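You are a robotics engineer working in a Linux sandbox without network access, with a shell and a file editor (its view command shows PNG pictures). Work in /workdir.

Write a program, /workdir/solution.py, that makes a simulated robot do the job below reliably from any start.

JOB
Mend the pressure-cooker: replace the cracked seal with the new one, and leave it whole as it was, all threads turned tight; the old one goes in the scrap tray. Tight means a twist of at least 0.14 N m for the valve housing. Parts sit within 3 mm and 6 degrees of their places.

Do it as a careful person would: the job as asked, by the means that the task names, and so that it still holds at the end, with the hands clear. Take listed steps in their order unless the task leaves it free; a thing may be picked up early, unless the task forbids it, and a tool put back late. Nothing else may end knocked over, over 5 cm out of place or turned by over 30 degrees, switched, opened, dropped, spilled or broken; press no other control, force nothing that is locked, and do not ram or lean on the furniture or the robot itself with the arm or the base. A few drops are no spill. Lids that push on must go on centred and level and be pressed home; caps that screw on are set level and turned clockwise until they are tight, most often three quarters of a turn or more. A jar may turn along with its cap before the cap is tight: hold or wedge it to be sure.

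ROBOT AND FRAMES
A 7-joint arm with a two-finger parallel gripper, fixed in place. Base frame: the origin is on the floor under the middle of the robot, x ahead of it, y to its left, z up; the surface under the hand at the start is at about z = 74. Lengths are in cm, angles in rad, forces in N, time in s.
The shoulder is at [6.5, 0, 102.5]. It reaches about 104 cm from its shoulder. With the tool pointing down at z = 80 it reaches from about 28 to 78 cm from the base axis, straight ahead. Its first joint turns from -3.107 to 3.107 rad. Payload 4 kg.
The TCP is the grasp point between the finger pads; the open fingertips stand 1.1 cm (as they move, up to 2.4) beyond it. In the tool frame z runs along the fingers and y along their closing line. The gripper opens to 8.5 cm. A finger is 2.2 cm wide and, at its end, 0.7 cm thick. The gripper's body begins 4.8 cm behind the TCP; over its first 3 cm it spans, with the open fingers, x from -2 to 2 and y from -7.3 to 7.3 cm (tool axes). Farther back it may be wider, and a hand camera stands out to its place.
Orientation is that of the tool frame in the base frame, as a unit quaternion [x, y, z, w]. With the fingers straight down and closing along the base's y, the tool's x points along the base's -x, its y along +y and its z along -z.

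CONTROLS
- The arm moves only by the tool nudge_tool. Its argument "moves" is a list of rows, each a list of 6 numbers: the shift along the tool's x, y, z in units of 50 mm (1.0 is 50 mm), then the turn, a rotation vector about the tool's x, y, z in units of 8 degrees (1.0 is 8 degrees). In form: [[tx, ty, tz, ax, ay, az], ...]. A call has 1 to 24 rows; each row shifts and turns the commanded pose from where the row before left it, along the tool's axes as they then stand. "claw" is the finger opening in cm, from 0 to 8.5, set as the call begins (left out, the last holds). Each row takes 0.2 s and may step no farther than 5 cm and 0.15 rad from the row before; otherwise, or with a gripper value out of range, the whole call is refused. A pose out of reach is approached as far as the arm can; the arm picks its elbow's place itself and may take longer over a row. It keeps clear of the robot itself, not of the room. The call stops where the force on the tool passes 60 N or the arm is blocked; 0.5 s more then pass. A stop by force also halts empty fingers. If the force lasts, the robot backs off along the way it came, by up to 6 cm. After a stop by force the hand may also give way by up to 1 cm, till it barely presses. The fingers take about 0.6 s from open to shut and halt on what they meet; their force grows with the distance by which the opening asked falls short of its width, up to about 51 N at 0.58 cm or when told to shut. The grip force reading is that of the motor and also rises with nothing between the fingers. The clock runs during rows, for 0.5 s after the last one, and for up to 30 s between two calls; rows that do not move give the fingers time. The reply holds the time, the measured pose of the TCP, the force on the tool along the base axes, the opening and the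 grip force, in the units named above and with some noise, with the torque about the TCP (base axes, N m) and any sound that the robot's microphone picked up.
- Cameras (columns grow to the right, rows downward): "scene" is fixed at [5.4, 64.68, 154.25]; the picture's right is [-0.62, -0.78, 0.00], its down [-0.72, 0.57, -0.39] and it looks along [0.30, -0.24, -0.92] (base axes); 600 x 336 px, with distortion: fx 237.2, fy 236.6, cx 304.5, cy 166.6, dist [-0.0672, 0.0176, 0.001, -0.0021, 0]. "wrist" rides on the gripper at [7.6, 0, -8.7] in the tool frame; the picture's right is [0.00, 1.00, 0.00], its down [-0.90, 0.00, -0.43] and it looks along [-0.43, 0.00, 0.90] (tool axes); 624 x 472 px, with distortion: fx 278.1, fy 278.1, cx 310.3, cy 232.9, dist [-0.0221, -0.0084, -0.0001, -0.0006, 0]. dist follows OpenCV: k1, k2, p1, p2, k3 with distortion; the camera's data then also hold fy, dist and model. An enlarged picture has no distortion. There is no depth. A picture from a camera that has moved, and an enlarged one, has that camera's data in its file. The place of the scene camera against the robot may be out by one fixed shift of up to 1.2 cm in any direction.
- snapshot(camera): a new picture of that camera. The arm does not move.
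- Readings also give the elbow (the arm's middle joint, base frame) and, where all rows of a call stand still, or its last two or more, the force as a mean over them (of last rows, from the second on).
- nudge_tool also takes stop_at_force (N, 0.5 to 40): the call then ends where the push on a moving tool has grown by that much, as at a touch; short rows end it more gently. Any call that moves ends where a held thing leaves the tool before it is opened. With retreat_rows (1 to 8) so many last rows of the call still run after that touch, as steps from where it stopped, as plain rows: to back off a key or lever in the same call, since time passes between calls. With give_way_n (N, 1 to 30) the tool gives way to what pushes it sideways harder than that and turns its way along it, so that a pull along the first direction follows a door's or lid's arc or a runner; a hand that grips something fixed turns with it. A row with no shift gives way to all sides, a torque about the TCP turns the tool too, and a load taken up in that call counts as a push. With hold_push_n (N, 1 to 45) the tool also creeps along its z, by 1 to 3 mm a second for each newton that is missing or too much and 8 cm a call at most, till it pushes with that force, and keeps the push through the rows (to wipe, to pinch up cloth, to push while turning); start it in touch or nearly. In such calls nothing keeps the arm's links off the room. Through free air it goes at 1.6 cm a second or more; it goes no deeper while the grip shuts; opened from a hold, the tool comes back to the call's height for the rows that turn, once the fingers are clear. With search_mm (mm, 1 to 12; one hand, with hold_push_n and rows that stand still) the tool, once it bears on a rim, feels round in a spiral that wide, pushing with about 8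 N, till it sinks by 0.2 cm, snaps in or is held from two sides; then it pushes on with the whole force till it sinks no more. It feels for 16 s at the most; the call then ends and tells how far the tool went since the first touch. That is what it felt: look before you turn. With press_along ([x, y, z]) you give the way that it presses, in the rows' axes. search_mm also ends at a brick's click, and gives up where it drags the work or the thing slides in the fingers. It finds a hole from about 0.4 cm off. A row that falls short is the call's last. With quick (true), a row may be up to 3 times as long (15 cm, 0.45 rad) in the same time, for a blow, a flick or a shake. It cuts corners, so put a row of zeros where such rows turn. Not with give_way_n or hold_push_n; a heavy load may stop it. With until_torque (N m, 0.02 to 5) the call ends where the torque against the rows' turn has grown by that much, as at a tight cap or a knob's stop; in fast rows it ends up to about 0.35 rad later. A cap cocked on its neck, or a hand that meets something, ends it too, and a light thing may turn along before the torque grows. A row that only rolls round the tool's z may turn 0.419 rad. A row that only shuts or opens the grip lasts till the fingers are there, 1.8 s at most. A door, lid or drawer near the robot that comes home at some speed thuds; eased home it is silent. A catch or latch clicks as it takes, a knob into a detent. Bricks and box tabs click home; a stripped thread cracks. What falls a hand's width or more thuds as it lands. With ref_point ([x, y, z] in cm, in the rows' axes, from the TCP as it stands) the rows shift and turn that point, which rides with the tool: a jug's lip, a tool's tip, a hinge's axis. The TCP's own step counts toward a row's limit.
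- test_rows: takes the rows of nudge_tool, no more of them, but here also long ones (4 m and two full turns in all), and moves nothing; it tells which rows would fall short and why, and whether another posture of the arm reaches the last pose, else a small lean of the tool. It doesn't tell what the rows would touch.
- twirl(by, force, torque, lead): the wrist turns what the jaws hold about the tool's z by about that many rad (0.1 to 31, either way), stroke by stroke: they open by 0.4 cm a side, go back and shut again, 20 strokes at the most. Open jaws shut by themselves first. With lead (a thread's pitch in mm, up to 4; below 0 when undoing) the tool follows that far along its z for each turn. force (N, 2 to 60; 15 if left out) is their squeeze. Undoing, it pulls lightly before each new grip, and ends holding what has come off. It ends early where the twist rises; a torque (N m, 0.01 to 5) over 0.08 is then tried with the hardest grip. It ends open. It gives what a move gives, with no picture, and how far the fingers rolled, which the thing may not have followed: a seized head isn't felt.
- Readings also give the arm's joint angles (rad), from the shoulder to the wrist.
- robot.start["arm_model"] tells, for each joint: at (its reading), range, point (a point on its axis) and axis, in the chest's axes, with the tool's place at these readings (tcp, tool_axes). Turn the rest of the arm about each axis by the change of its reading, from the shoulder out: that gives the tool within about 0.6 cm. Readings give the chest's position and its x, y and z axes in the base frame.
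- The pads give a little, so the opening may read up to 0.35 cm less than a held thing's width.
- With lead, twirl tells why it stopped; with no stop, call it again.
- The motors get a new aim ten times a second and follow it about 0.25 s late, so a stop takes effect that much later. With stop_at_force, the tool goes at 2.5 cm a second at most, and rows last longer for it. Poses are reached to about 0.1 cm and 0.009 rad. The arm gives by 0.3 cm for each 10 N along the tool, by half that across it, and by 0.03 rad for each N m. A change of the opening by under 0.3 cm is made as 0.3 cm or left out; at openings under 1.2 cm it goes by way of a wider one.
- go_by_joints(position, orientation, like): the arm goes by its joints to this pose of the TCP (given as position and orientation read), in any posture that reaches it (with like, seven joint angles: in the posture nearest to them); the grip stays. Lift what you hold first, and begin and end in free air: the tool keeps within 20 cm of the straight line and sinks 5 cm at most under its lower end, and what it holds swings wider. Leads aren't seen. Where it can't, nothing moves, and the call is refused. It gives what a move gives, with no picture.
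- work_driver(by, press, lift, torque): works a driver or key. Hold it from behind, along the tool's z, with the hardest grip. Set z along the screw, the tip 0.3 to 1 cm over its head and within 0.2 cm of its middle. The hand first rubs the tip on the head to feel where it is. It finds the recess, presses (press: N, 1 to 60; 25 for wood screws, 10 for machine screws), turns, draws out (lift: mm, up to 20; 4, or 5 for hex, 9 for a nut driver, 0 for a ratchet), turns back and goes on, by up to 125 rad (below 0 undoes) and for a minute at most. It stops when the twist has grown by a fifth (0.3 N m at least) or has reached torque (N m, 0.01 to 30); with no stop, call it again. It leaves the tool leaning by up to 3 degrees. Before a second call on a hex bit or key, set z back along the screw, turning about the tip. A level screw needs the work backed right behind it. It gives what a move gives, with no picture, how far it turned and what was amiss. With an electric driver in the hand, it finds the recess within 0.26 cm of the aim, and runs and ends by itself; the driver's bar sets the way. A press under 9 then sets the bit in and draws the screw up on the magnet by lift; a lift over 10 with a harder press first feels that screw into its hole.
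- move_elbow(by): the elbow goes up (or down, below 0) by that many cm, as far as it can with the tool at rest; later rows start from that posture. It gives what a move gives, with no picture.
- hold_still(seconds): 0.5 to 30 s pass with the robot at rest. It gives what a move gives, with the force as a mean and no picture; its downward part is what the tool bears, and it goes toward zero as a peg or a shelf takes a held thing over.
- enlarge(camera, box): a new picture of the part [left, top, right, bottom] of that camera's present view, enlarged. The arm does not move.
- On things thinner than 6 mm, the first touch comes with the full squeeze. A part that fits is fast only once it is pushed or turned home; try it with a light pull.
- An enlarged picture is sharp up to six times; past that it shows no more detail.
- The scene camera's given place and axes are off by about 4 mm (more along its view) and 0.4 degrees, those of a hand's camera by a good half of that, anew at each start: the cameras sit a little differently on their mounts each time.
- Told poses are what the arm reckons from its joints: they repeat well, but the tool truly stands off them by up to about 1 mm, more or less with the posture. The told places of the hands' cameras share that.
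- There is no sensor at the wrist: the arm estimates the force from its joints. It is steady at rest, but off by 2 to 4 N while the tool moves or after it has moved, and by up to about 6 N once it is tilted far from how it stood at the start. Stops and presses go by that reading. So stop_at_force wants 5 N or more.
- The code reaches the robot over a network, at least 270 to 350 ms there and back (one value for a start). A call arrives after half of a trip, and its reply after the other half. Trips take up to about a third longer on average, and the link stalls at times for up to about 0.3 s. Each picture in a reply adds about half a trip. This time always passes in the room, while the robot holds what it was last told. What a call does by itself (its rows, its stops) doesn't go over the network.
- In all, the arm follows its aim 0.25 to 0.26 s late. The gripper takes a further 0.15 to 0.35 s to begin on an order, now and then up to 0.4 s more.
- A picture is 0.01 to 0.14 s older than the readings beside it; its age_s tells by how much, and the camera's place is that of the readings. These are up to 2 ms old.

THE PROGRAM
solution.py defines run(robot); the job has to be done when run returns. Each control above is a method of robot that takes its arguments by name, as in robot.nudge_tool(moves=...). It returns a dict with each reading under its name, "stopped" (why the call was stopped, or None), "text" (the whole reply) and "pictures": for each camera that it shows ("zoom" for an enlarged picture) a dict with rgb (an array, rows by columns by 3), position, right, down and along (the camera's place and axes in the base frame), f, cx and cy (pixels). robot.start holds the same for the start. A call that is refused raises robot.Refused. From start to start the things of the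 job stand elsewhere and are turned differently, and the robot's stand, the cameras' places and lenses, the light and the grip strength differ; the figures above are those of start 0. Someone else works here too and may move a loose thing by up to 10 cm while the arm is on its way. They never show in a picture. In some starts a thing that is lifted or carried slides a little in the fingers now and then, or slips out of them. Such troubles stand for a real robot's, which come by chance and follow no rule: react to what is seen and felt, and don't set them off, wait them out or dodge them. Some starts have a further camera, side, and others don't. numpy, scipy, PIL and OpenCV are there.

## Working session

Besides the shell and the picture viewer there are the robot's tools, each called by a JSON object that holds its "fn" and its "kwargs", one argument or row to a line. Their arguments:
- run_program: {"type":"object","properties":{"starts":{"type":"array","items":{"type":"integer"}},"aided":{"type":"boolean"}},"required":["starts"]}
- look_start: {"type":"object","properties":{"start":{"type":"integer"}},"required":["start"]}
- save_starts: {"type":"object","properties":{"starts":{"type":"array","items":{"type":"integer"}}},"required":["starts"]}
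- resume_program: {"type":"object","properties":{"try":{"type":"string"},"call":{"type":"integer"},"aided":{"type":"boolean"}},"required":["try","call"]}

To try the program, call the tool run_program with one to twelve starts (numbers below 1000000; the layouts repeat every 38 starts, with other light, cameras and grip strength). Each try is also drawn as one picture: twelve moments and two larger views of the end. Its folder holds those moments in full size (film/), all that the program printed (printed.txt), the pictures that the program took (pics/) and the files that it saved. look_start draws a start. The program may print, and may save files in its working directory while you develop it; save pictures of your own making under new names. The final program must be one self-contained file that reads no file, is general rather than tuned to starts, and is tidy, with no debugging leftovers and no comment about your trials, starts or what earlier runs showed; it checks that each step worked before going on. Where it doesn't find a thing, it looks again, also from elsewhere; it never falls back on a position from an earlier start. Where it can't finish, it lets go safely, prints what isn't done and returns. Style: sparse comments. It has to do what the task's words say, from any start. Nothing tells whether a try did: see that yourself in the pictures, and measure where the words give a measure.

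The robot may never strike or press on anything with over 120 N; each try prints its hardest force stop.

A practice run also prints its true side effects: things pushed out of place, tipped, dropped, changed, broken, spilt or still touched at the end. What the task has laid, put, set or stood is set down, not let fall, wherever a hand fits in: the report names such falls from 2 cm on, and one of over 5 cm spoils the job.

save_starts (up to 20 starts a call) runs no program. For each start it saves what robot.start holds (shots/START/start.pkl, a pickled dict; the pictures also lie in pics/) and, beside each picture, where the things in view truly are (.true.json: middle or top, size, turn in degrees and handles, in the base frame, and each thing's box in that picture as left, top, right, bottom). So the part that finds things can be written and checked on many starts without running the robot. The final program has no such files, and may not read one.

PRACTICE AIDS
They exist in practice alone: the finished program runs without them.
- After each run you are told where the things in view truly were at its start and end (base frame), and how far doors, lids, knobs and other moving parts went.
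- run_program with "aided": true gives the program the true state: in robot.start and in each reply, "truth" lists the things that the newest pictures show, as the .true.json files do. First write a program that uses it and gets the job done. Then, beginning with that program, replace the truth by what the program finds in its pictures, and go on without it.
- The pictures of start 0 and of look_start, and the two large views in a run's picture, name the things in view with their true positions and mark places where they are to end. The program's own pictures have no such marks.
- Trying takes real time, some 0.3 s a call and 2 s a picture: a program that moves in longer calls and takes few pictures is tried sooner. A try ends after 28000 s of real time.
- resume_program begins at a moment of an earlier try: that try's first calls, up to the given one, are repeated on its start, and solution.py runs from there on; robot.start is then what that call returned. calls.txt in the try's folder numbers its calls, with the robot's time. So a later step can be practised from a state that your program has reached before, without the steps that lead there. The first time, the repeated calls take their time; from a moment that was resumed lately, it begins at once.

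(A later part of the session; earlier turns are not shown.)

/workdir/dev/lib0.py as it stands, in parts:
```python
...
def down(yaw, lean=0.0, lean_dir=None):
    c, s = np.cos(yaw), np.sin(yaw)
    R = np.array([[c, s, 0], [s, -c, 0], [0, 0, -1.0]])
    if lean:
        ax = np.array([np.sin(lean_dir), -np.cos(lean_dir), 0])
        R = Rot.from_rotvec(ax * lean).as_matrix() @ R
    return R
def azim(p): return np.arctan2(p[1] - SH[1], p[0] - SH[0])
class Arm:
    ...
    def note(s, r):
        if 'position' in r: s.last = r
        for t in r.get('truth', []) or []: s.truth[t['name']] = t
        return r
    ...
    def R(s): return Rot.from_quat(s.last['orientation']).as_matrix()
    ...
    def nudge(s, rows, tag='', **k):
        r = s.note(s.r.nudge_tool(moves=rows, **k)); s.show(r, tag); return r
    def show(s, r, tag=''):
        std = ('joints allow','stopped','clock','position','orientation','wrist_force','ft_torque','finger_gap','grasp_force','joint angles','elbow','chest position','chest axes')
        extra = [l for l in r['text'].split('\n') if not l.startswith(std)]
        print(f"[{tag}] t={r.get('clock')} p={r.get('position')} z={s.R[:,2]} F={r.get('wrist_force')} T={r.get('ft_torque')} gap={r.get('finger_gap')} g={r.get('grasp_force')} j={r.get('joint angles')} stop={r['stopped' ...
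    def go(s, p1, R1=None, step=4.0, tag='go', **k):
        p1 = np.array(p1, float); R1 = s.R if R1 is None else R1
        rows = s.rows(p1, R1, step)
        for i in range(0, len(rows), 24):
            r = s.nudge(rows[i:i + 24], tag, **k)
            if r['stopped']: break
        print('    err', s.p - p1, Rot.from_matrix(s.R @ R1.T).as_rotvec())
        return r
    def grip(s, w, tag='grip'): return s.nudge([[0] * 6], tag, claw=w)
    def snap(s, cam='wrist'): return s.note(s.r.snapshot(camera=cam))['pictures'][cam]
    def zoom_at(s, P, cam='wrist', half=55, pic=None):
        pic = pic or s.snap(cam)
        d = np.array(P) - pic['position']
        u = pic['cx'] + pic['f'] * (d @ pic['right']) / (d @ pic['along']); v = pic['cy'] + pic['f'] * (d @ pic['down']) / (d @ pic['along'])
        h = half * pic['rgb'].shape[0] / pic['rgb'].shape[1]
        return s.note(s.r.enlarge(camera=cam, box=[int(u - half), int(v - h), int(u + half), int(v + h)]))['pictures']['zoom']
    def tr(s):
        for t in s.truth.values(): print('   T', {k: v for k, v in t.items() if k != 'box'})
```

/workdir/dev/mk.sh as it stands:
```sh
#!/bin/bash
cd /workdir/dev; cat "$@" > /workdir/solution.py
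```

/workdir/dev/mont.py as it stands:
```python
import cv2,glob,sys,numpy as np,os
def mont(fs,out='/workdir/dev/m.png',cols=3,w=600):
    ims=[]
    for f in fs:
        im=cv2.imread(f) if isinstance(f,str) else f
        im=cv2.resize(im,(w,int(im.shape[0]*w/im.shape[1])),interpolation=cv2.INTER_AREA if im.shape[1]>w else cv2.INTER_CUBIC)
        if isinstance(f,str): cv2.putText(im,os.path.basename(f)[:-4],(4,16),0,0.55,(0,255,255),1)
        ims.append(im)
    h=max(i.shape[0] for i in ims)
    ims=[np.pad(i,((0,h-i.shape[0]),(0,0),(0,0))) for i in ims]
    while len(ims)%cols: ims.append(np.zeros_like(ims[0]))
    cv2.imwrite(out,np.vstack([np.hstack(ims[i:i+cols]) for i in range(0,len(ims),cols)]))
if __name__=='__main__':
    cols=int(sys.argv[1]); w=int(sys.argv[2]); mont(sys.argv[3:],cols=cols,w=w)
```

```bash
cd /workdir; grep -E "elbow|stopped in|grip" runs/008_start0/printed.txt | cut -c1-400 ; tail -1 runs/008_start0/calls.txt; python3 dev/mont.py 3 560 $(ls runs/008_start0/pics/*zoom.png | tail -9)
```

```text
[elbow] t=197.4 p=[27.25, 47.32, 99.04] z=[-0.003  0.001 -1.   ] F=[0.7, 0.3, -0.2] T=[-0.02, 0.07, -0.09] gap=3.87 g=50.5 j=[0.991, 0.559, -0.264, 1.3, 0.14, 1.302, -0.098] stop=None ['out of reach, approached as far as the arm can: row 1']
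[go] t=207.0 p=[57.93, 15.96, 77.71] z=[ 0.002 -0.002 -1.   ] F=[1.5, 0.4, -0.5] T=[0.06, 0.26, 0.02] gap=3.87 g=50.9 j=[0.3, 0.846, 0.007, 1.485, -0.005, 0.808, 0.009] stop=stopped in row 7: the force on the tool changed by as much as was asked; the commanded pose now lies on the row's line, as far along as the tool got []
[grip] t=208.8 p=[57.94, 15.96, 77.71] z=[ 0.    -0.002 -1.   ] F=[1.4, 0.4, -0.6] T=[0.08, 0.22, 0.02] gap=8.51 g=0.0 j=[0.3, 0.848, 0.007, 1.484, -0.005, 0.81, 0.009] stop=None ['mean force: [1.4, 0.34, -0.64]']
[grip] t=222.2 p=[27.33, 47.41, 93.66] z=[-0.004 -0.001 -1.   ] F=[1.1, -0.5, -0.7] T=[0.21, 0.22, 0.04] gap=0.68 g=49.7 j=[0.977, 0.609, -0.283, 1.396, 0.173, 1.161, -0.126] stop=None ['mean force: [0.75, -0.43, -0.8]']
[go] t=233.4 p=[61.97, 26.01, 78.62] z=[ 0.004  0.001 -1.   ] F=[0.1, 0.2, -1.5] T=[0.04, -0.03, 0.02] gap=0.68 g=50.1 j=[0.405, 0.977, -0.061, 1.147, 0.061, 1.014, -0.028] stop=stopped in row 8: the force on the tool changed by as much as was asked; the commanded pose now lies on the row's line, as far along as the tool got []
[grip] t=234.8 p=[61.97, 26.02, 78.61] z=[ 0.004  0.001 -1.   ] F=[0.3, 0.1, -1.9] T=[0.06, -0.04, 0.03] gap=2.99 g=0.1 j=[0.405, 0.977, -0.061, 1.147, 0.061, 1.014, -0.028] stop=None ['mean force: [0.16, 0.13, -1.71]']
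84 246.0 s enlarge
```

View /workdir/dev/m.png

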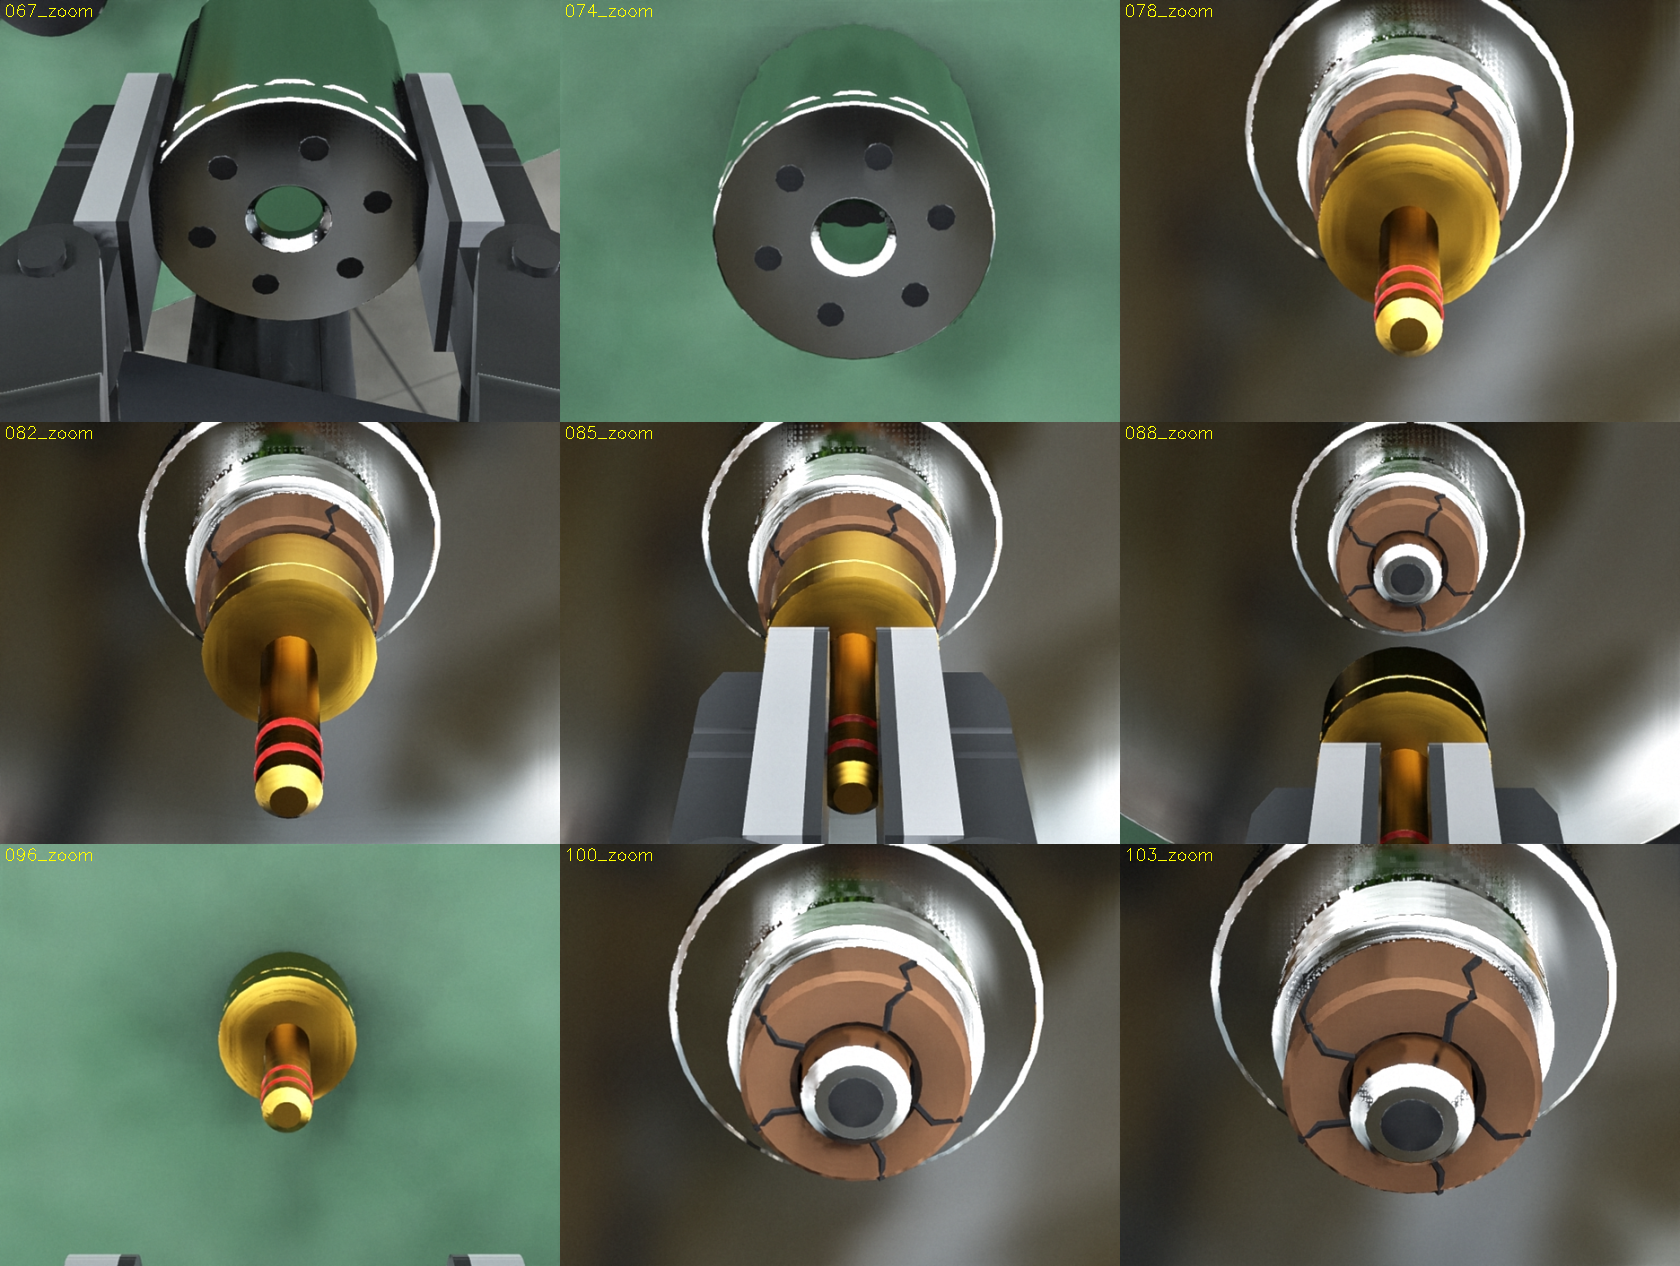

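```bash
cd /workdir; cat > dev/e4.py <<'E'
def run(robot):
    a = Arm(robot)
    H = np.array([27.3, 47.4, 0]); yaw = azim(H); Z = np.array([0,0,1.])
    P1 = np.array([50, 24.1, 0.]); P2 = np.array([58.05, 16, 0.]); P3 = np.array([62, 26, 0.]); T = np.array([61.9,42.1,0]); N = np.array([51.8,37.3,0])
    a.go(H + 90.7*Z, down(yaw), claw=4)
    a.grip(2.4); a.grip(2.1)
    a.zoom_at(H+88.5*Z, half=60)
    for i in range(5):
        a.nudge([[0, 0, -0.04, 0, 0, 0], [0]*6, [0]*6], 'pull')
    a.go(H + 94*Z, step=1); a.zoom_at(H+89*Z, half=70)
    a.go(H + 99*Z)
    a.go(T + 95*Z, down(azim(T)))
    a.go(T + 78.5*Z); a.zoom_at(T+75*Z, half=150)
    a.go(T + 76.3*Z, stop_at_force=6, step=0.3)
    a.grip(3.5)
    a.go(T + 86*Z)
    a.go(N + 84*Z, down(azim(N))); a.zoom_at(N+75*Z, half=50)
    a.go(N + 76.6*Z, claw=4)
    a.grip(2.1)
    a.go(N + 95*Z); a.zoom_at(N+93*Z, half=50)
    a.go(H + 96*Z, down(yaw)); a.zoom_at(H+89*Z, half=50)
    a.go(H + 92.5*Z, down(yaw)); a.zoom_at(H+89.5*Z, half=60)
    a.go(H + 90.0*Z, stop_at_force=8, step=0.3); a.zoom_at(H+89*Z, half=60)
    a.grip(4)
    a.go(H + 94*Z); a.zoom_at(H+89*Z, half=50)
    a.tr()
E
dev/mk.sh lib0.py e4.py
```

```text
(no output)
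```

{"fn": "resume_program", "kwargs": {
  "try": "008_start0",
  "call": 84,
  "aided": true
}}

```text
start 0: the program ran to its end; ended at 295 s after 42 calls; force stops 0; side effects: none; picture: runs/009_start0/film.png
truly, at the start (base frame, cm): pressure cooker middle [25.6, 52.1, 81.7], turned 109.0 degrees; new seal middle [51.8, 37.3, 74.4], turned 127.0 degrees; valve plunger middle [27.3, 47.4, 91.1], turned 109.0 degrees; steam hood middle [27.3, 47.4, 89.2], turned 109.0 degrees; cooker scrap top [61.9, 42.1, 74.4], turned -57.0 degrees
truly, at the end (base frame, cm): pressure cooker middle [25.6, 52.1, 81.7], turned 109.0 degrees; new seal middle [27.3, 47.5, 89.7], turned 153.0 degrees; valve plunger middle [62.0, 26.1, 76.0], turned 68.0 degrees; valve housing middle [58.0, 16.0, 76.0], turned 62.0 degrees; steam hood middle [50.0, 24.1, 76.6], turned 72.0 degrees; cracked seal middle [61.9, 42.2, 74.8], turned 74.0 degrees; cooker scrap top [61.9, 42.2, 74.4], turned -57.0 degrees; scrap tray middle [61.9, 42.2, 75.3], turned -57.0 degrees
[0.002 0.001 0.   ]
[go] t=286.1 p=[27.33, 47.35, 95.98] z=[ 0.008 -0.004 -1.   ] F=[0.5, 0.4, -0.7] T=[-0.11, 0.03, 0.01] gap=2.11 g=10.9 j=[0.759, 0.674, -0.716, 1.347, 0.449, 1.285, -0.33] stop=None []
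    err [ 0.03 -0.05 -0.02] [-0.005 -0.008  0.003]
[go] t=288.1 p=[27.27, 47.43, 92.48] z=[-0.003  0.001 -1.   ] F=[2.1, -0.2, -2.2] T=[0.06, 0.46, 0.02] gap=2.11 g=11.3 j=[0.744, 0.716, -0.728, 1.408, 0.483, 1.199, -0.363] stop=None []
    err [-0.03  0.03 -0.02] [0.001 0.003 0.   ]
[go] t=290.8 p=[27.29, 47.45, 91.76] z=[-0.001  0.002 -1.   ] F=[1.9, 1.3, -2.2] T=[-0.19, 0.3, 0.1] gap=2.55 g=27.8 j=[0.749, 0.723, -0.717, 1.419, 0.487, 1.182, -0.365] stop=stopped in row 6: the force on the tool changed by as much as was asked; the commanded pose now lies on the row's line, as far along as the tool got []
    err [-0.01  0.05  1.76] [ 0.001 -0.002  0.003]
[grip] t=293.1 p=[27.28, 47.4, 91.86] z=[-0.008  0.002 -1.   ] F=[1.5, 1.1, -1.5] T=[-0.21, 0.27, 0.16] gap=4.0 g=0.1 j=[0.744, 0.723, -0.721, 1.415, 0.482, 1.185, -0.36] stop=None ['mean force: [1.64, 1.1, -2.02]']
[go] t=294.2 p=[27.33, 47.41, 93.99] z=[-0.008  0.002 -1.   ] F=[-0.2, 0.9, -1.3] T=[-0.13, 0.07, 0.1] gap=3.96 g=0.1 j=[0.742, 0.7, -0.73, 1.381, 0.463, 1.237, -0.342] stop=None []
    err [ 0.03  0.01 -0.01] [0. 0. 0.]
   T {'name': 'pressure cooker', 'centre': [25.6, 52.1, 81.7], 'size': [37.0, 21.4, 15.5], 'yaw': 109.0, 'tilt': 0, 'foot_top_z': [74.0, 89.5]}
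   T {'name': 'new seal', 'centre': [27.3, 47.5, 89.7], 'size': [2.6, 2.5, 0.9], 'yaw': 153.0, 'tilt': 11, 'foot_top_z': [89.0, 90.4]}
   T {'name': 'valve plunger', 'centre': [62.0, 26.1, 76.0], 'size': [2.2, 2.2, 4.1], 'yaw': 68.0, 'tilt': 0, 'foot_top_z': [74.0, 78.1]}
   T {'name': 'valve housing', 'centre': [58.0, 16.0, 76.0], 'size': [4.0, 4.0, 4.0], 'yaw': 62.0, 'tilt': 0, 'foot_top_z': [74.0, 78.0]}
   T {'name': 'cracked seal', 'centre': [61.9, 42.2, 74.8], 'size': [2.6, 2.5, 0.9], 'yaw': 74.0, 'tilt': 0, 'foot_top_z': [74.4, 75.3]}
   T {'name': 'cooker scrap', 'top': [61.9, 42.2, 74.4], 'size': [12.4, 9.4], 'yaw': -57.0}
   T {'name': 'scrap tray', 'centre': [61.9, 42.2, 75.3], 'size': [13.0, 10.0, 2.6], 'yaw': -57.0, 'tilt': 0, 'foot_top_z': [74.0, 76.6]}
   T {'name': 'leaflet', 'centre': [66.4, 68.2, 87.3], 'size': [42.0, 19.3, 26.5], 'yaw': -35.0, 'tilt': 0, 'foot_top_z': [74.0, 100.5]}
   T {'name': 'steam hood', 'centre': [50.0, 24.1, 76.6], 'size': [5.4, 5.2, 5.3], 'yaw': 72.0, 'tilt': 0, 'foot_top_z': [74.0, 79.3]}
```

```bash
cd /workdir; grep -E "elbow|stopped in|grip|pull" runs/009_start0/printed.txt | sed 's/j=\[[^]]*\]//; s/z=\[[^]]*\]//' | cut -c1-200 ; tail -1 runs/009_start0/calls.txt; python3 dev/mont.py 3 560 $(ls runs/009_start0/pics/*zoom.png | tail -9)
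```

```text
[grip] t=249.5 p=[27.25, 47.38, 90.71]  F=[2.9, -1.6, -1.0] T=[0.16, 0.19, 0.0] gap=2.53 g=5.2  stop=None ['mean force: [1.92, -0.97, -1.1]']
[grip] t=251.4 p=[27.25, 47.38, 90.72]  F=[3.8, -1.8, -0.6] T=[0.02, 0.16, -0.1] gap=2.53 g=26.9  stop=None ['mean force: [3.6, -1.8, -0.76]']
[pull] t=253.7 p=[27.25, 47.38, 90.72]  F=[3.9, -1.2, -2.4] T=[0.02, 0.14, -0.1] gap=2.53 g=27.2  stop=None ['mean force: [3.84, -1.2, -2.53]']
[pull] t=255.1 p=[27.25, 47.38, 90.72]  F=[4.0, -0.3, -5.8] T=[0.04, 0.1, -0.11] gap=2.53 g=26.2  stop=None ['mean force: [4.16, -0.2, -5.87]']
[pull] t=256.5 p=[27.21, 47.36, 90.77]  F=[3.7, 0.1, -8.6] T=[0.07, 0.04, -0.17] gap=2.53 g=26.3  stop=None ['mean force: [3.76, 0.08, -8.57]']
[pull] t=257.9 p=[27.2, 47.31, 90.92]  F=[3.7, -0.7, -10.0] T=[0.12, 0.05, -0.01] gap=2.49 g=25.5  stop=None ['mean force: [3.78, -0.5, -9.99]']
[pull] t=259.3 p=[27.18, 47.33, 91.24]  F=[3.0, -1.9, -9.8] T=[0.15, 0.19, -0.06] gap=2.49 g=25.5  stop=None ['mean force: [2.89, -1.74, -9.87]']
[go] t=272.6 p=[62.0, 42.15, 77.07]  F=[0.9, -3.3, -1.0] T=[0.4, 0.27, 0.05] gap=2.49 g=25.1  stop=stopped in row 8: the force on the tool changed by as much as was asked; the commanded pose now lies 
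[grip] t=274.0 p=[61.9, 42.14, 77.03]  F=[1.7, -3.7, -1.5] T=[0.67, 0.3, 0.11] gap=3.48 g=0.1  stop=None ['mean force: [1.45, -3.45, -1.33]']
[grip] t=281.1 p=[51.78, 37.28, 76.66]  F=[0.8, -0.4, -0.9] T=[0.12, 0.08, -0.12] gap=2.11 g=11.2  stop=None ['mean force: [0.78, -0.45, -0.81]']
[go] t=290.8 p=[27.29, 47.45, 91.76]  F=[1.9, 1.3, -2.2] T=[-0.19, 0.3, 0.1] gap=2.55 g=27.8  stop=stopped in row 6: the force on the tool changed by as much as was asked; the commanded pose now lies 
[grip] t=293.1 p=[27.28, 47.4, 91.86]  F=[1.5, 1.1, -1.5] T=[-0.21, 0.27, 0.16] gap=4.0 g=0.1  stop=None ['mean force: [1.64, 1.1, -2.02]']
126 294.9 s enlarge
```

View /workdir/dev/m.png

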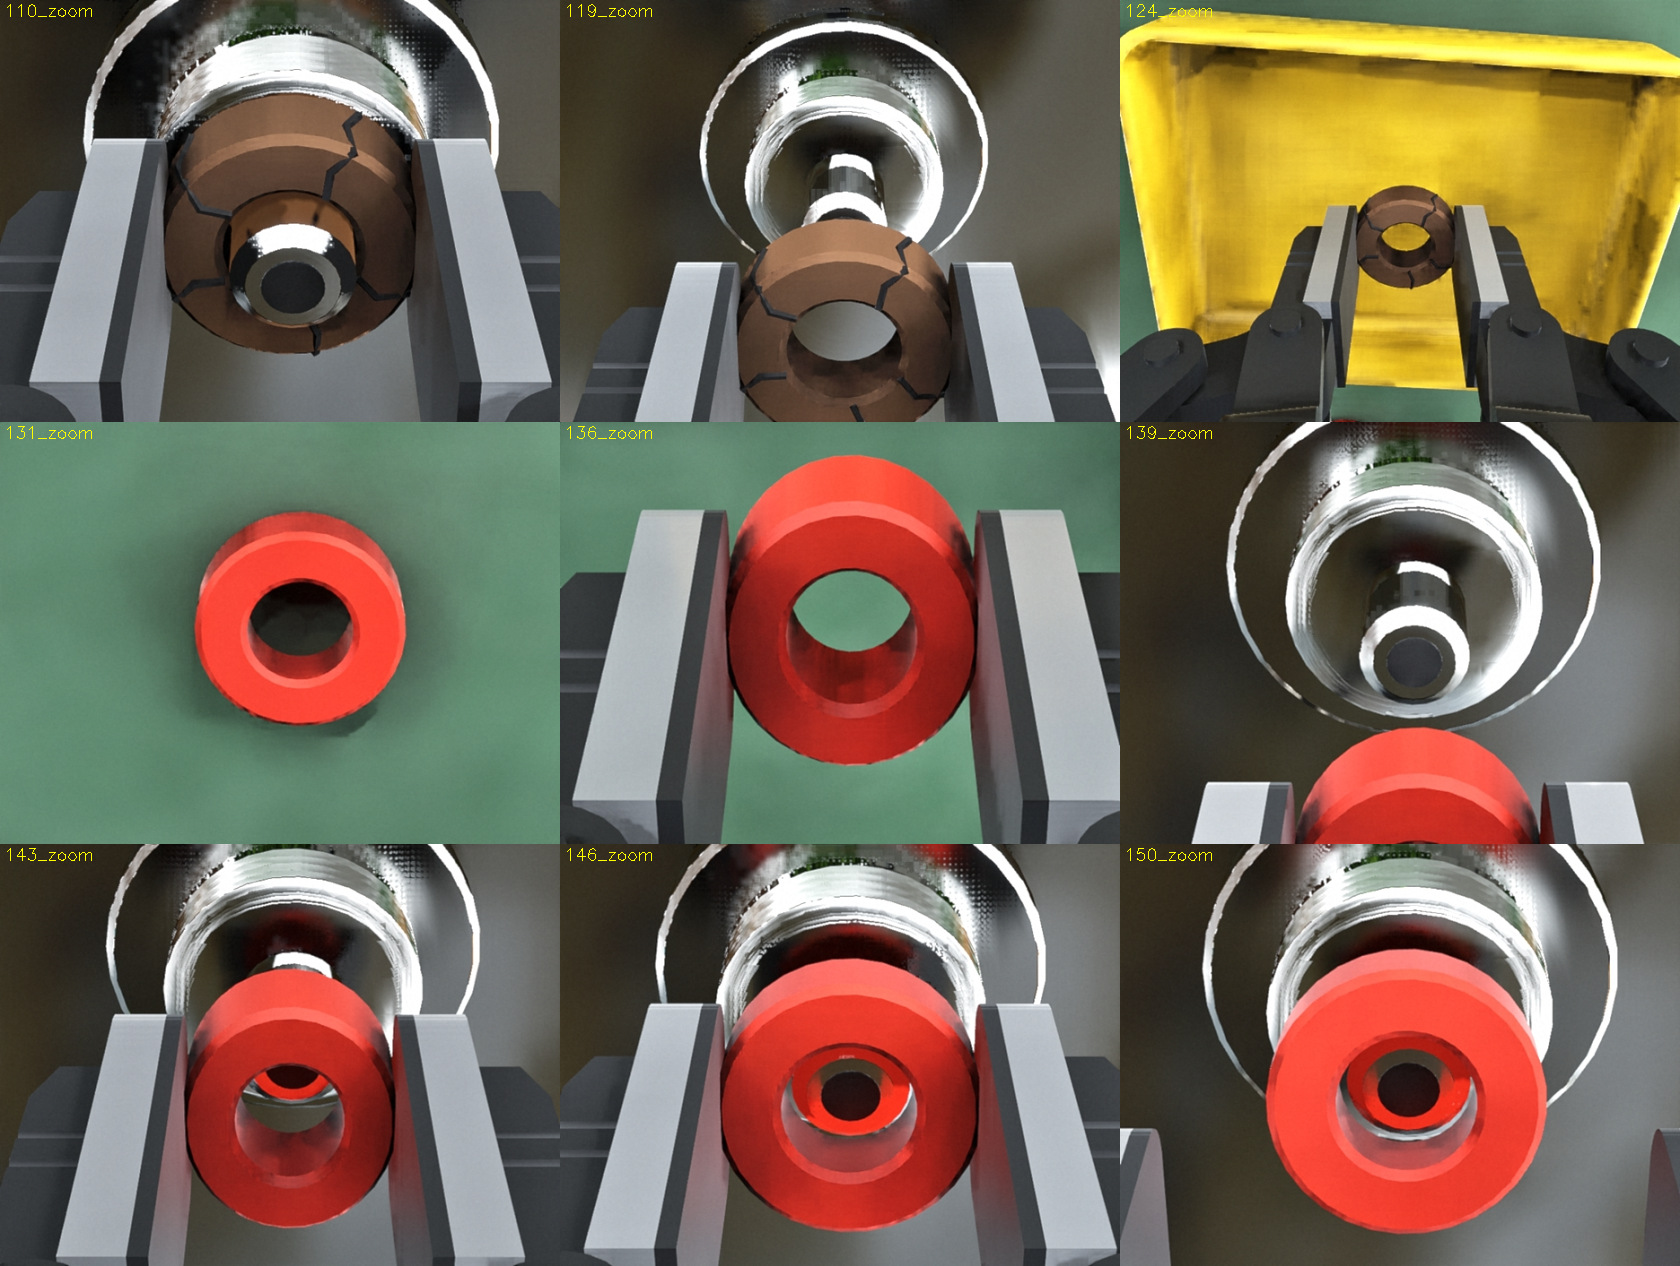

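```bash
cd /workdir
cat > dev/e5.py <<'E'
def run(robot):
    a = Arm(robot)
    H = np.array([27.3, 47.4, 0]); yaw = azim(H); Z = np.array([0,0,1.])
    P1 = np.array([50, 24.1, 0.]); P2 = np.array([58.05, 16, 0.]); P3 = np.array([62, 26, 0.]); T = np.array([61.9,42.1,0]); N = np.array([51.8,37.3,0])
    a.go(H + 93.0*Z, down(yaw), claw=1.5)
    for i in range(14):
        r = a.nudge([[0, 0, 0.04, 0, 0, 0], [0]*6, [0]*6], 'push')
        if r['wrist_force'][2] > 30: break
    a.go(H + 94*Z, claw=4); a.zoom_at(H+89*Z, half=50)
    a.tr()
    a.go(H + 99*Z)
    a.go(P3 + 99*Z, down(azim(P3)))
    a.go(P3 + 78.62*Z, claw=3); a.go(P3 + 78.62*Z)
    a.grip(0)
    a.go(P3 + 99*Z)
    a.go(H + 96*Z, down(yaw))
    a.go(H + 95*Z, down(yaw)); a.zoom_at(H+91*Z, half=70)
    a.go(H + 93*Z, stop_at_force=6, step=0.3)
    a.grip(3)
    a.go(H + 99*Z); a.zoom_at(H+91*Z, half=50)
    a.go(P2 + 99*Z, down(azim(P2)), claw=6)
    a.go(P2 + 77.7*Z); a.go(P2 + 77.7*Z)
    a.grip(0)
    a.go(P2 + 99*Z)
    a.go(H + 99*Z, down(yaw))
    a.go(H + 97.5*Z, down(yaw)); a.zoom_at(H+95*Z, half=100)
    a.go(H + 93*Z, stop_at_force=6, step=0.5); a.zoom_at(H+92*Z, half=100)
    a.go(H + 90*Z, stop_at_force=6, step=0.2); a.zoom_at(H+91*Z, half=100)
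    a.tr()
E
dev/mk.sh lib0.py e5.py
```

```text
(no output)
```

{"fn": "resume_program", "kwargs": {
  "try": "009_start0",
  "call": 126,
  "aided": true
}}

```text
start 0: the program ran to its end; ended at 362 s after 48 calls; force stops 0; side effects: cooker housing is still touched; picture: runs/010_start0/film.png
truly, at the start (base frame, cm): pressure cooker middle [25.6, 52.1, 81.7], turned 109.0 degrees; new seal middle [51.8, 37.3, 74.4], turned 127.0 degrees; valve plunger middle [27.3, 47.4, 91.1], turned 109.0 degrees; steam hood middle [27.3, 47.4, 89.2], turned 109.0 degrees; cooker scrap top [61.9, 42.1, 74.4], turned -57.0 degrees
truly, at the end (base frame, cm): pressure cooker middle [25.6, 52.1, 81.7], turned 109.0 degrees; valve plunger middle [27.3, 47.4, 91.0], turned 110.0 degrees; valve housing middle [27.2, 47.4, 89.7], turned 111.0 degrees; steam hood middle [50.0, 24.1, 76.6], turned 72.0 degrees; cracked seal middle [61.9, 42.2, 74.8], turned 74.0 degrees; cooker scrap top [61.9, 42.2, 74.4], turned -57.0 degrees; scrap tray middle [61.9, 42.2, 75.3], turned -57.0 degrees; leaflet middle [66.4, 68.2, 87.3], turned -35.0 degrees
49.9 p=[58.09, 15.94, 99.04] z=[-0.003  0.004 -1.   ] F=[1.1, -0.9, -2.0] T=[0.27, 0.25, 0.08] gap=3.87 g=50.6 j=[0.03, 0.66, -0.515, 1.182, 0.309, 1.375, -0.211] stop=None []
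    err [ 0.04 -0.06  0.04] [-0.     0.002  0.   ]
[go] t=353.1 p=[27.42, 47.53, 98.89] z=[ 0.002 -0.003 -1.   ] F=[1.1, 1.2, -2.0] T=[-0.07, 0.15, -0.08] gap=3.87 g=50.4 j=[0.761, 0.653, -0.724, 1.279, 0.428, 1.363, -0.314] stop=None []
    err [ 0.12  0.13 -0.11] [-0.003 -0.002 -0.004]
[go] t=354.1 p=[27.26, 47.46, 97.52] z=[ 0.002  0.001 -1.   ] F=[0.9, 0.0, -1.1] T=[0.07, 0.06, 0.11] gap=3.87 g=50.8 j=[0.757, 0.66, -0.721, 1.316, 0.433, 1.321, -0.316] stop=None []
    err [-0.04  0.06  0.02] [ 0.001 -0.002  0.005]
[go] t=357.8 p=[27.36, 47.39, 93.01] z=[ 0.001 -0.002 -1.   ] F=[1.6, -0.3, -1.5] T=[0.08, 0.18, 0.07] gap=3.87 g=51.1 j=[0.75, 0.707, -0.717, 1.398, 0.475, 1.211, -0.353] stop=None []
    err [ 0.06 -0.01  0.01] [-0.003  0.001 -0.   ]
[go] t=361.4 p=[27.29, 47.42, 91.74] z=[ 0.  0. -1.] F=[2.3, 0.4, 1.2] T=[0.08, 0.5, -0.02] gap=3.87 g=50.8 j=[0.752, 0.719, -0.709, 1.419, 0.482, 1.18, -0.36] stop=stopped in row 10: the force on the tool changed by as much as was asked; the commanded pose now lies on the row's line, as far along as the tool got []
    err [-0.01  0.02  1.74] [ 0.002  0.001 -0.   ]
   T {'name': 'pressure cooker', 'centre': [25.6, 52.1, 81.7], 'size': [37.0, 21.4, 15.5], 'yaw': 109.0, 'tilt': 0, 'foot_top_z': [74.0, 89.5]}
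   T {'name': 'new seal', 'centre': [27.3, 47.5, 88.5], 'size': [2.6, 2.5, 0.9], 'yaw': 152.0, 'tilt': 0, 'foot_top_z': [88.1, 89.0]}
   T {'name': 'valve housing', 'centre': [27.2, 47.4, 89.7], 'size': [4.0, 4.0, 4.0], 'yaw': 111.0, 'tilt': 0, 'foot_top_z': [87.7, 91.7]}
   T {'name': 'steam hood', 'centre': [50.0, 24.1, 76.6], 'size': [5.4, 5.2, 5.3], 'yaw': 72.0, 'tilt': 0, 'foot_top_z': [74.0, 79.3]}
   T {'name': 'cracked seal', 'centre': [61.9, 42.2, 74.8], 'size': [2.6, 2.5, 0.9], 'yaw': 74.0, 'tilt': 0, 'foot_top_z': [74.4, 75.3]}
   T {'name': 'cooker scrap', 'top': [61.9, 42.2, 74.4], 'size': [12.4, 9.4], 'yaw': -57.0}
   T {'name': 'scrap tray', 'centre': [61.9, 42.2, 75.3], 'size': [13.0, 10.0, 2.6], 'yaw': -57.0, 'tilt': 0, 'foot_top_z': [74.0, 76.6]}
   T {'name': 'leaflet', 'centre': [66.4, 68.2, 87.3], 'size': [42.0, 19.3, 26.5], 'yaw': -35.0, 'tilt': 0, 'foot_top_z': [74.0, 100.5]}
   T {'name': 'valve plunger', 'centre': [27.3, 47.4, 91.0], 'size': [2.2, 2.2, 4.1], 'yaw': 110.0, 'tilt': 0, 'foot_top_z': [89.0, 93.1]}
```

```bash
cd /workdir; grep -E "elbow|stopped in|grip|push|new seal" runs/010_start0/printed.txt | sed 's/j=\[[^]]*\]//; s/z=\[[^]]*\]//' | cut -c1-200 ; tail -1 runs/010_start0/calls.txt; python3 dev/mont.py 3 500 $(ls runs/010_start0/pics/*zoom.png | tail -6)
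```

```text
[push] t=298.4 p=[27.29, 47.45, 92.79]  F=[1.1, 0.6, -0.7] T=[-0.05, 0.2, 0.06] gap=1.47 g=0.1  stop=None ['mean force: [0.96, 0.45, -0.65]']
[push] t=299.8 p=[27.3, 47.43, 92.66]  F=[1.0, -0.2, 1.2] T=[-0.05, 0.14, 0.09] gap=1.47 g=0.4  stop=None ['mean force: [0.92, -0.1, 1.18]']
[push] t=301.2 p=[27.27, 47.41, 92.5]  F=[0.8, -0.4, 2.0] T=[-0.09, 0.11, 0.02] gap=1.47 g=0.0  stop=None ['mean force: [0.84, -0.42, 1.84]']
[push] t=302.6 p=[27.28, 47.42, 92.36]  F=[1.0, -0.6, 3.6] T=[-0.1, 0.12, 0.08] gap=1.47 g=0.1  stop=None ['mean force: [0.83, -0.55, 3.54]']
[push] t=304.0 p=[27.27, 47.43, 92.31]  F=[0.5, -1.4, 6.1] T=[-0.14, 0.11, 0.08] gap=1.47 g=0.2  stop=None ['mean force: [0.36, -1.25, 5.89]']
[push] t=305.4 p=[27.27, 47.43, 92.13]  F=[-0.3, -1.0, 6.5] T=[-0.03, 0.18, 0.13] gap=1.47 g=0.0  stop=None ['mean force: [-0.27, -1.02, 6.36]']
[push] t=306.8 p=[27.28, 47.42, 92.01]  F=[-0.5, -0.9, 7.3] T=[-0.1, 0.14, 0.23] gap=1.47 g=0.4  stop=None ['mean force: [-0.25, -1.36, 7.44]']
[push] t=308.1 p=[27.27, 47.44, 91.79]  F=[-0.2, -1.0, 7.6] T=[-0.22, 0.14, 0.17] gap=1.47 g=0.3  stop=None ['mean force: [-0.14, -1.31, 7.69]']
[push] t=309.6 p=[27.29, 47.43, 91.57]  F=[-0.7, -0.7, 6.4] T=[-0.04, 0.19, 0.08] gap=1.47 g=0.6  stop=None ['mean force: [-0.67, -0.88, 6.68]']
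[push] t=310.9 p=[27.28, 47.43, 91.38]  F=[-0.5, -2.5, 7.6] T=[0.01, 0.11, 0.05] gap=1.47 g=0.3  stop=None ['mean force: [-0.29, -2.23, 7.36]']
[push] t=312.4 p=[27.28, 47.42, 91.37]  F=[-1.3, -2.4, 10.7] T=[-0.06, 0.14, 0.02] gap=1.47 g=0.2  stop=None ['mean force: [-1.28, -2.35, 10.86]']
[push] t=313.8 p=[27.27, 47.43, 91.37]  F=[-1.6, -3.1, 14.2] T=[-0.12, 0.11, 0.01] gap=1.47 g=0.2  stop=None ['mean force: [-1.54, -3.29, 14.18]']
[push] t=315.2 p=[27.27, 47.42, 91.37]  F=[-1.9, -4.1, 17.6] T=[-0.15, 0.12, 0.01] gap=1.47 g=0.4  stop=None ['mean force: [-1.87, -4.27, 17.66]']
[push] t=316.6 p=[27.27, 47.42, 91.37]  F=[-2.1, -5.2, 21.1] T=[-0.13, 0.13, 0.0] gap=1.47 g=0.8  stop=None ['mean force: [-2.12, -5.27, 21.08]']
   T {'name': 'new seal', 'centre': [27.3, 47.5, 88.6], 'size': [2.6, 2.5, 0.9], 'yaw': 152.0, 'tilt': 0, 'foot_top_z': [88.1, 89.0]}
[grip] t=327.7 p=[61.98, 25.91, 78.56]  F=[-0.3, 0.4, -2.0] T=[0.09, -0.01, -0.05] gap=0.68 g=50.2  stop=None ['mean force: [-0.33, 0.55, -1.92]']
[go] t=336.7 p=[27.28, 47.37, 93.81]  F=[0.3, -1.8, -2.1] T=[0.29, 0.16, 0.1] gap=0.68 g=49.2  stop=stopped in row 7: the force on the tool changed by as much as was asked; the commanded pose now lies
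[grip] t=338.1 p=[27.33, 47.49, 93.85]  F=[1.2, -1.9, -2.0] T=[0.3, 0.15, -0.07] gap=2.99 g=0.0  stop=None ['mean force: [0.61, -1.88, -2.0]']
[grip] t=347.9 p=[58.02, 15.95, 77.78]  F=[0.5, 0.6, -0.3] T=[0.11, 0.07, -0.06] gap=3.87 g=50.6  stop=None ['mean force: [0.52, 0.45, -0.31]']
[go] t=361.4 p=[27.29, 47.42, 91.74]  F=[2.3, 0.4, 1.2] T=[0.08, 0.5, -0.02] gap=3.87 g=50.8  stop=stopped in row 10: the force on the tool changed by as much as was asked; the commanded pose now lies
   T {'name': 'new seal', 'centre': [27.3, 47.5, 88.5], 'size': [2.6, 2.5, 0.9], 'yaw': 152.0, 'tilt': 0, 'foot_top_z': [88.1, 89.0]}
174 362.1 s enlarge
```

View /workdir/dev/m.png

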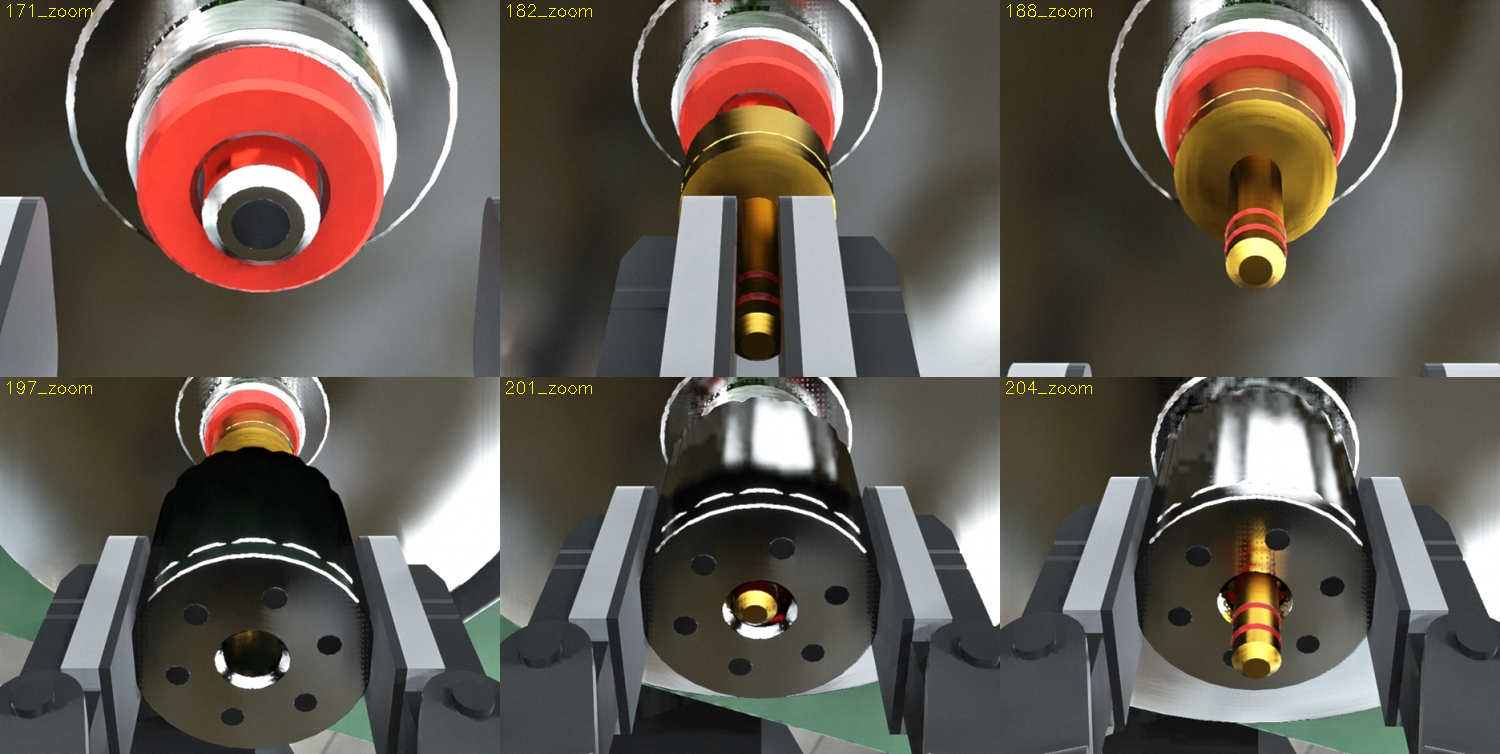

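```bash
cd /workdir; cat > dev/e6.py <<'E'
def run(robot):
    a = Arm(robot)
    H = np.array([27.3, 47.4, 0]); yaw = azim(H); Z = np.array([0,0,1.])
    P1 = np.array([50, 24.1, 0.])
    a.show(a.note(robot.move_elbow(by=30)), 'elbow')
    for i in range(3):
        r = a.note(robot.twirl(by=26.0, force=30, lead=2, torque=0.25)); a.show(r, 'twirl')
        a.zoom_at(H+91*Z, half=100); print(a.truth['valve housing'])
        if r['stopped']: break
E
dev/mk.sh lib0.py e6.py
```

```text
(no output)
```

{"fn": "resume_program", "kwargs": {
  "try": "010_start0",
  "call": 174,
  "aided": true
}}

```text
start 0: the program ran to its end; ended at 474 s after 7 calls; force stops 0; side effects: none; picture: runs/011_start0/film.png
truly, at the start (base frame, cm): pressure cooker middle [25.6, 52.1, 81.7], turned 109.0 degrees; new seal middle [51.8, 37.3, 74.4], turned 127.0 degrees; valve plunger middle [27.3, 47.4, 91.1], turned 109.0 degrees; steam hood middle [27.3, 47.4, 89.2], turned 109.0 degrees; cooker scrap top [61.9, 42.1, 74.4], turned -57.0 degrees
truly, at the end (base frame, cm): pressure cooker middle [25.9, 52.3, 81.7], turned 104.0 degrees; valve plunger middle [27.2, 47.4, 91.1], turned 106.0 degrees; valve housing middle [27.2, 47.4, 89.1], turned -25.0 degrees; cracked seal middle [61.9, 42.2, 74.8], turned 74.0 degrees; cooker scrap top [61.9, 42.2, 74.4], turned -57.0 degrees; scrap tray middle [61.9, 42.2, 75.3], turned -57.0 degrees; leaflet middle [66.4, 68.2, 87.3], turned -35.0 degrees
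[elbow] t=364.4 p=[27.33, 47.38, 91.73] z=[-0.005  0.004 -1.   ] F=[1.4, 0.5, -0.1] T=[-0.1, 0.34, 0.06] gap=3.87 g=50.8 j=[1.072, 0.613, -0.117, 1.438, 0.068, 1.094, -0.035] stop=None ['out of reach, approached as far as the arm can: row 1']
[twirl] t=430.6 p=[27.31, 47.36, 91.12] z=[ 0.007 -0.006 -1.   ] F=[0.1, -1.3, -1.1] T=[0.27, 0.1, 0.06] gap=5.81 g=0.0 j=[1.609, 0.714, 0.808, 1.466, -0.525, 1.19, -3.061] stop=None ['mean force: [-0.02, -1.53, -1.28]', 'fingers rolled: 16.057', 'strokes: 6']
{'name': 'valve housing', 'centre': [27.3, 47.4, 89.3], 'size': [4.0, 4.0, 4.0], 'yaw': -89.0, 'tilt': 0, 'foot_top_z': [87.3, 91.3]}
[twirl] t=472.5 p=[27.32, 47.39, 91.07] z=[ 0.009 -0.011 -1.   ] F=[2.2, -1.1, -2.2] T=[0.32, 0.42, 0.05] gap=5.81 g=0.2 j=[1.253, 0.618, 0.168, 1.447, -0.094, 1.091, -1.25] stop=the twist at the wrist rose to the torque asked for ['mean force: [2.27, -0.98, -2.28]', 'fingers rolled: 4.712', 'strokes: 4']
{'name': 'valve housing', 'centre': [27.2, 47.4, 89.1], 'size': [4.0, 4.0, 4.0], 'yaw': -25.0, 'tilt': 0, 'foot_top_z': [87.1, 91.1]}
```

```bash
cd /workdir; tail -8 runs/011_start0/calls.txt; cat > dev/e7.py <<'E'
def run(robot):
    a = Arm(robot)
    H = np.array([27.3, 47.4, 0]); yaw = azim(H); Z = np.array([0,0,1.])
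    a.nudge([[0,0,0,0,0,-2.9]]*12,'back')
    a.show(a.note(robot.move_elbow(by=30)), 'elbow')
    a.go(H+91.1*Z, down(np.arctan2(a.R[1,0],a.R[0,0])))
    a.grip(0)
    for i in range(12):
        a.nudge([[0,0,0.0008,0,0,0.9]]*2+[[0]*6]*3,'turn')
    for i in range(30):
        r=a.nudge([[0,0,0.0004,0,0,0.45]]+[[0]*6]*3,'fine')
        print('YAW', np.degrees(np.arctan2(a.R[1,0],a.R[0,0])))
        if i%3==2:
            a.snap(); print('TR', a.truth['valve housing']['yaw'], a.truth['valve housing']['foot_top_z'], a.truth['pressure cooker']['yaw'])
E
dev/mk.sh lib0.py e7.py
```

```text
174 362.0 s enlarge
175 364.4 s move_elbow
176 430.6 s twirl
177 430.9 s snapshot
178 431.3 s enlarge
179 472.5 s twirl
180 472.8 s snapshot
181 473.2 s enlarge
```

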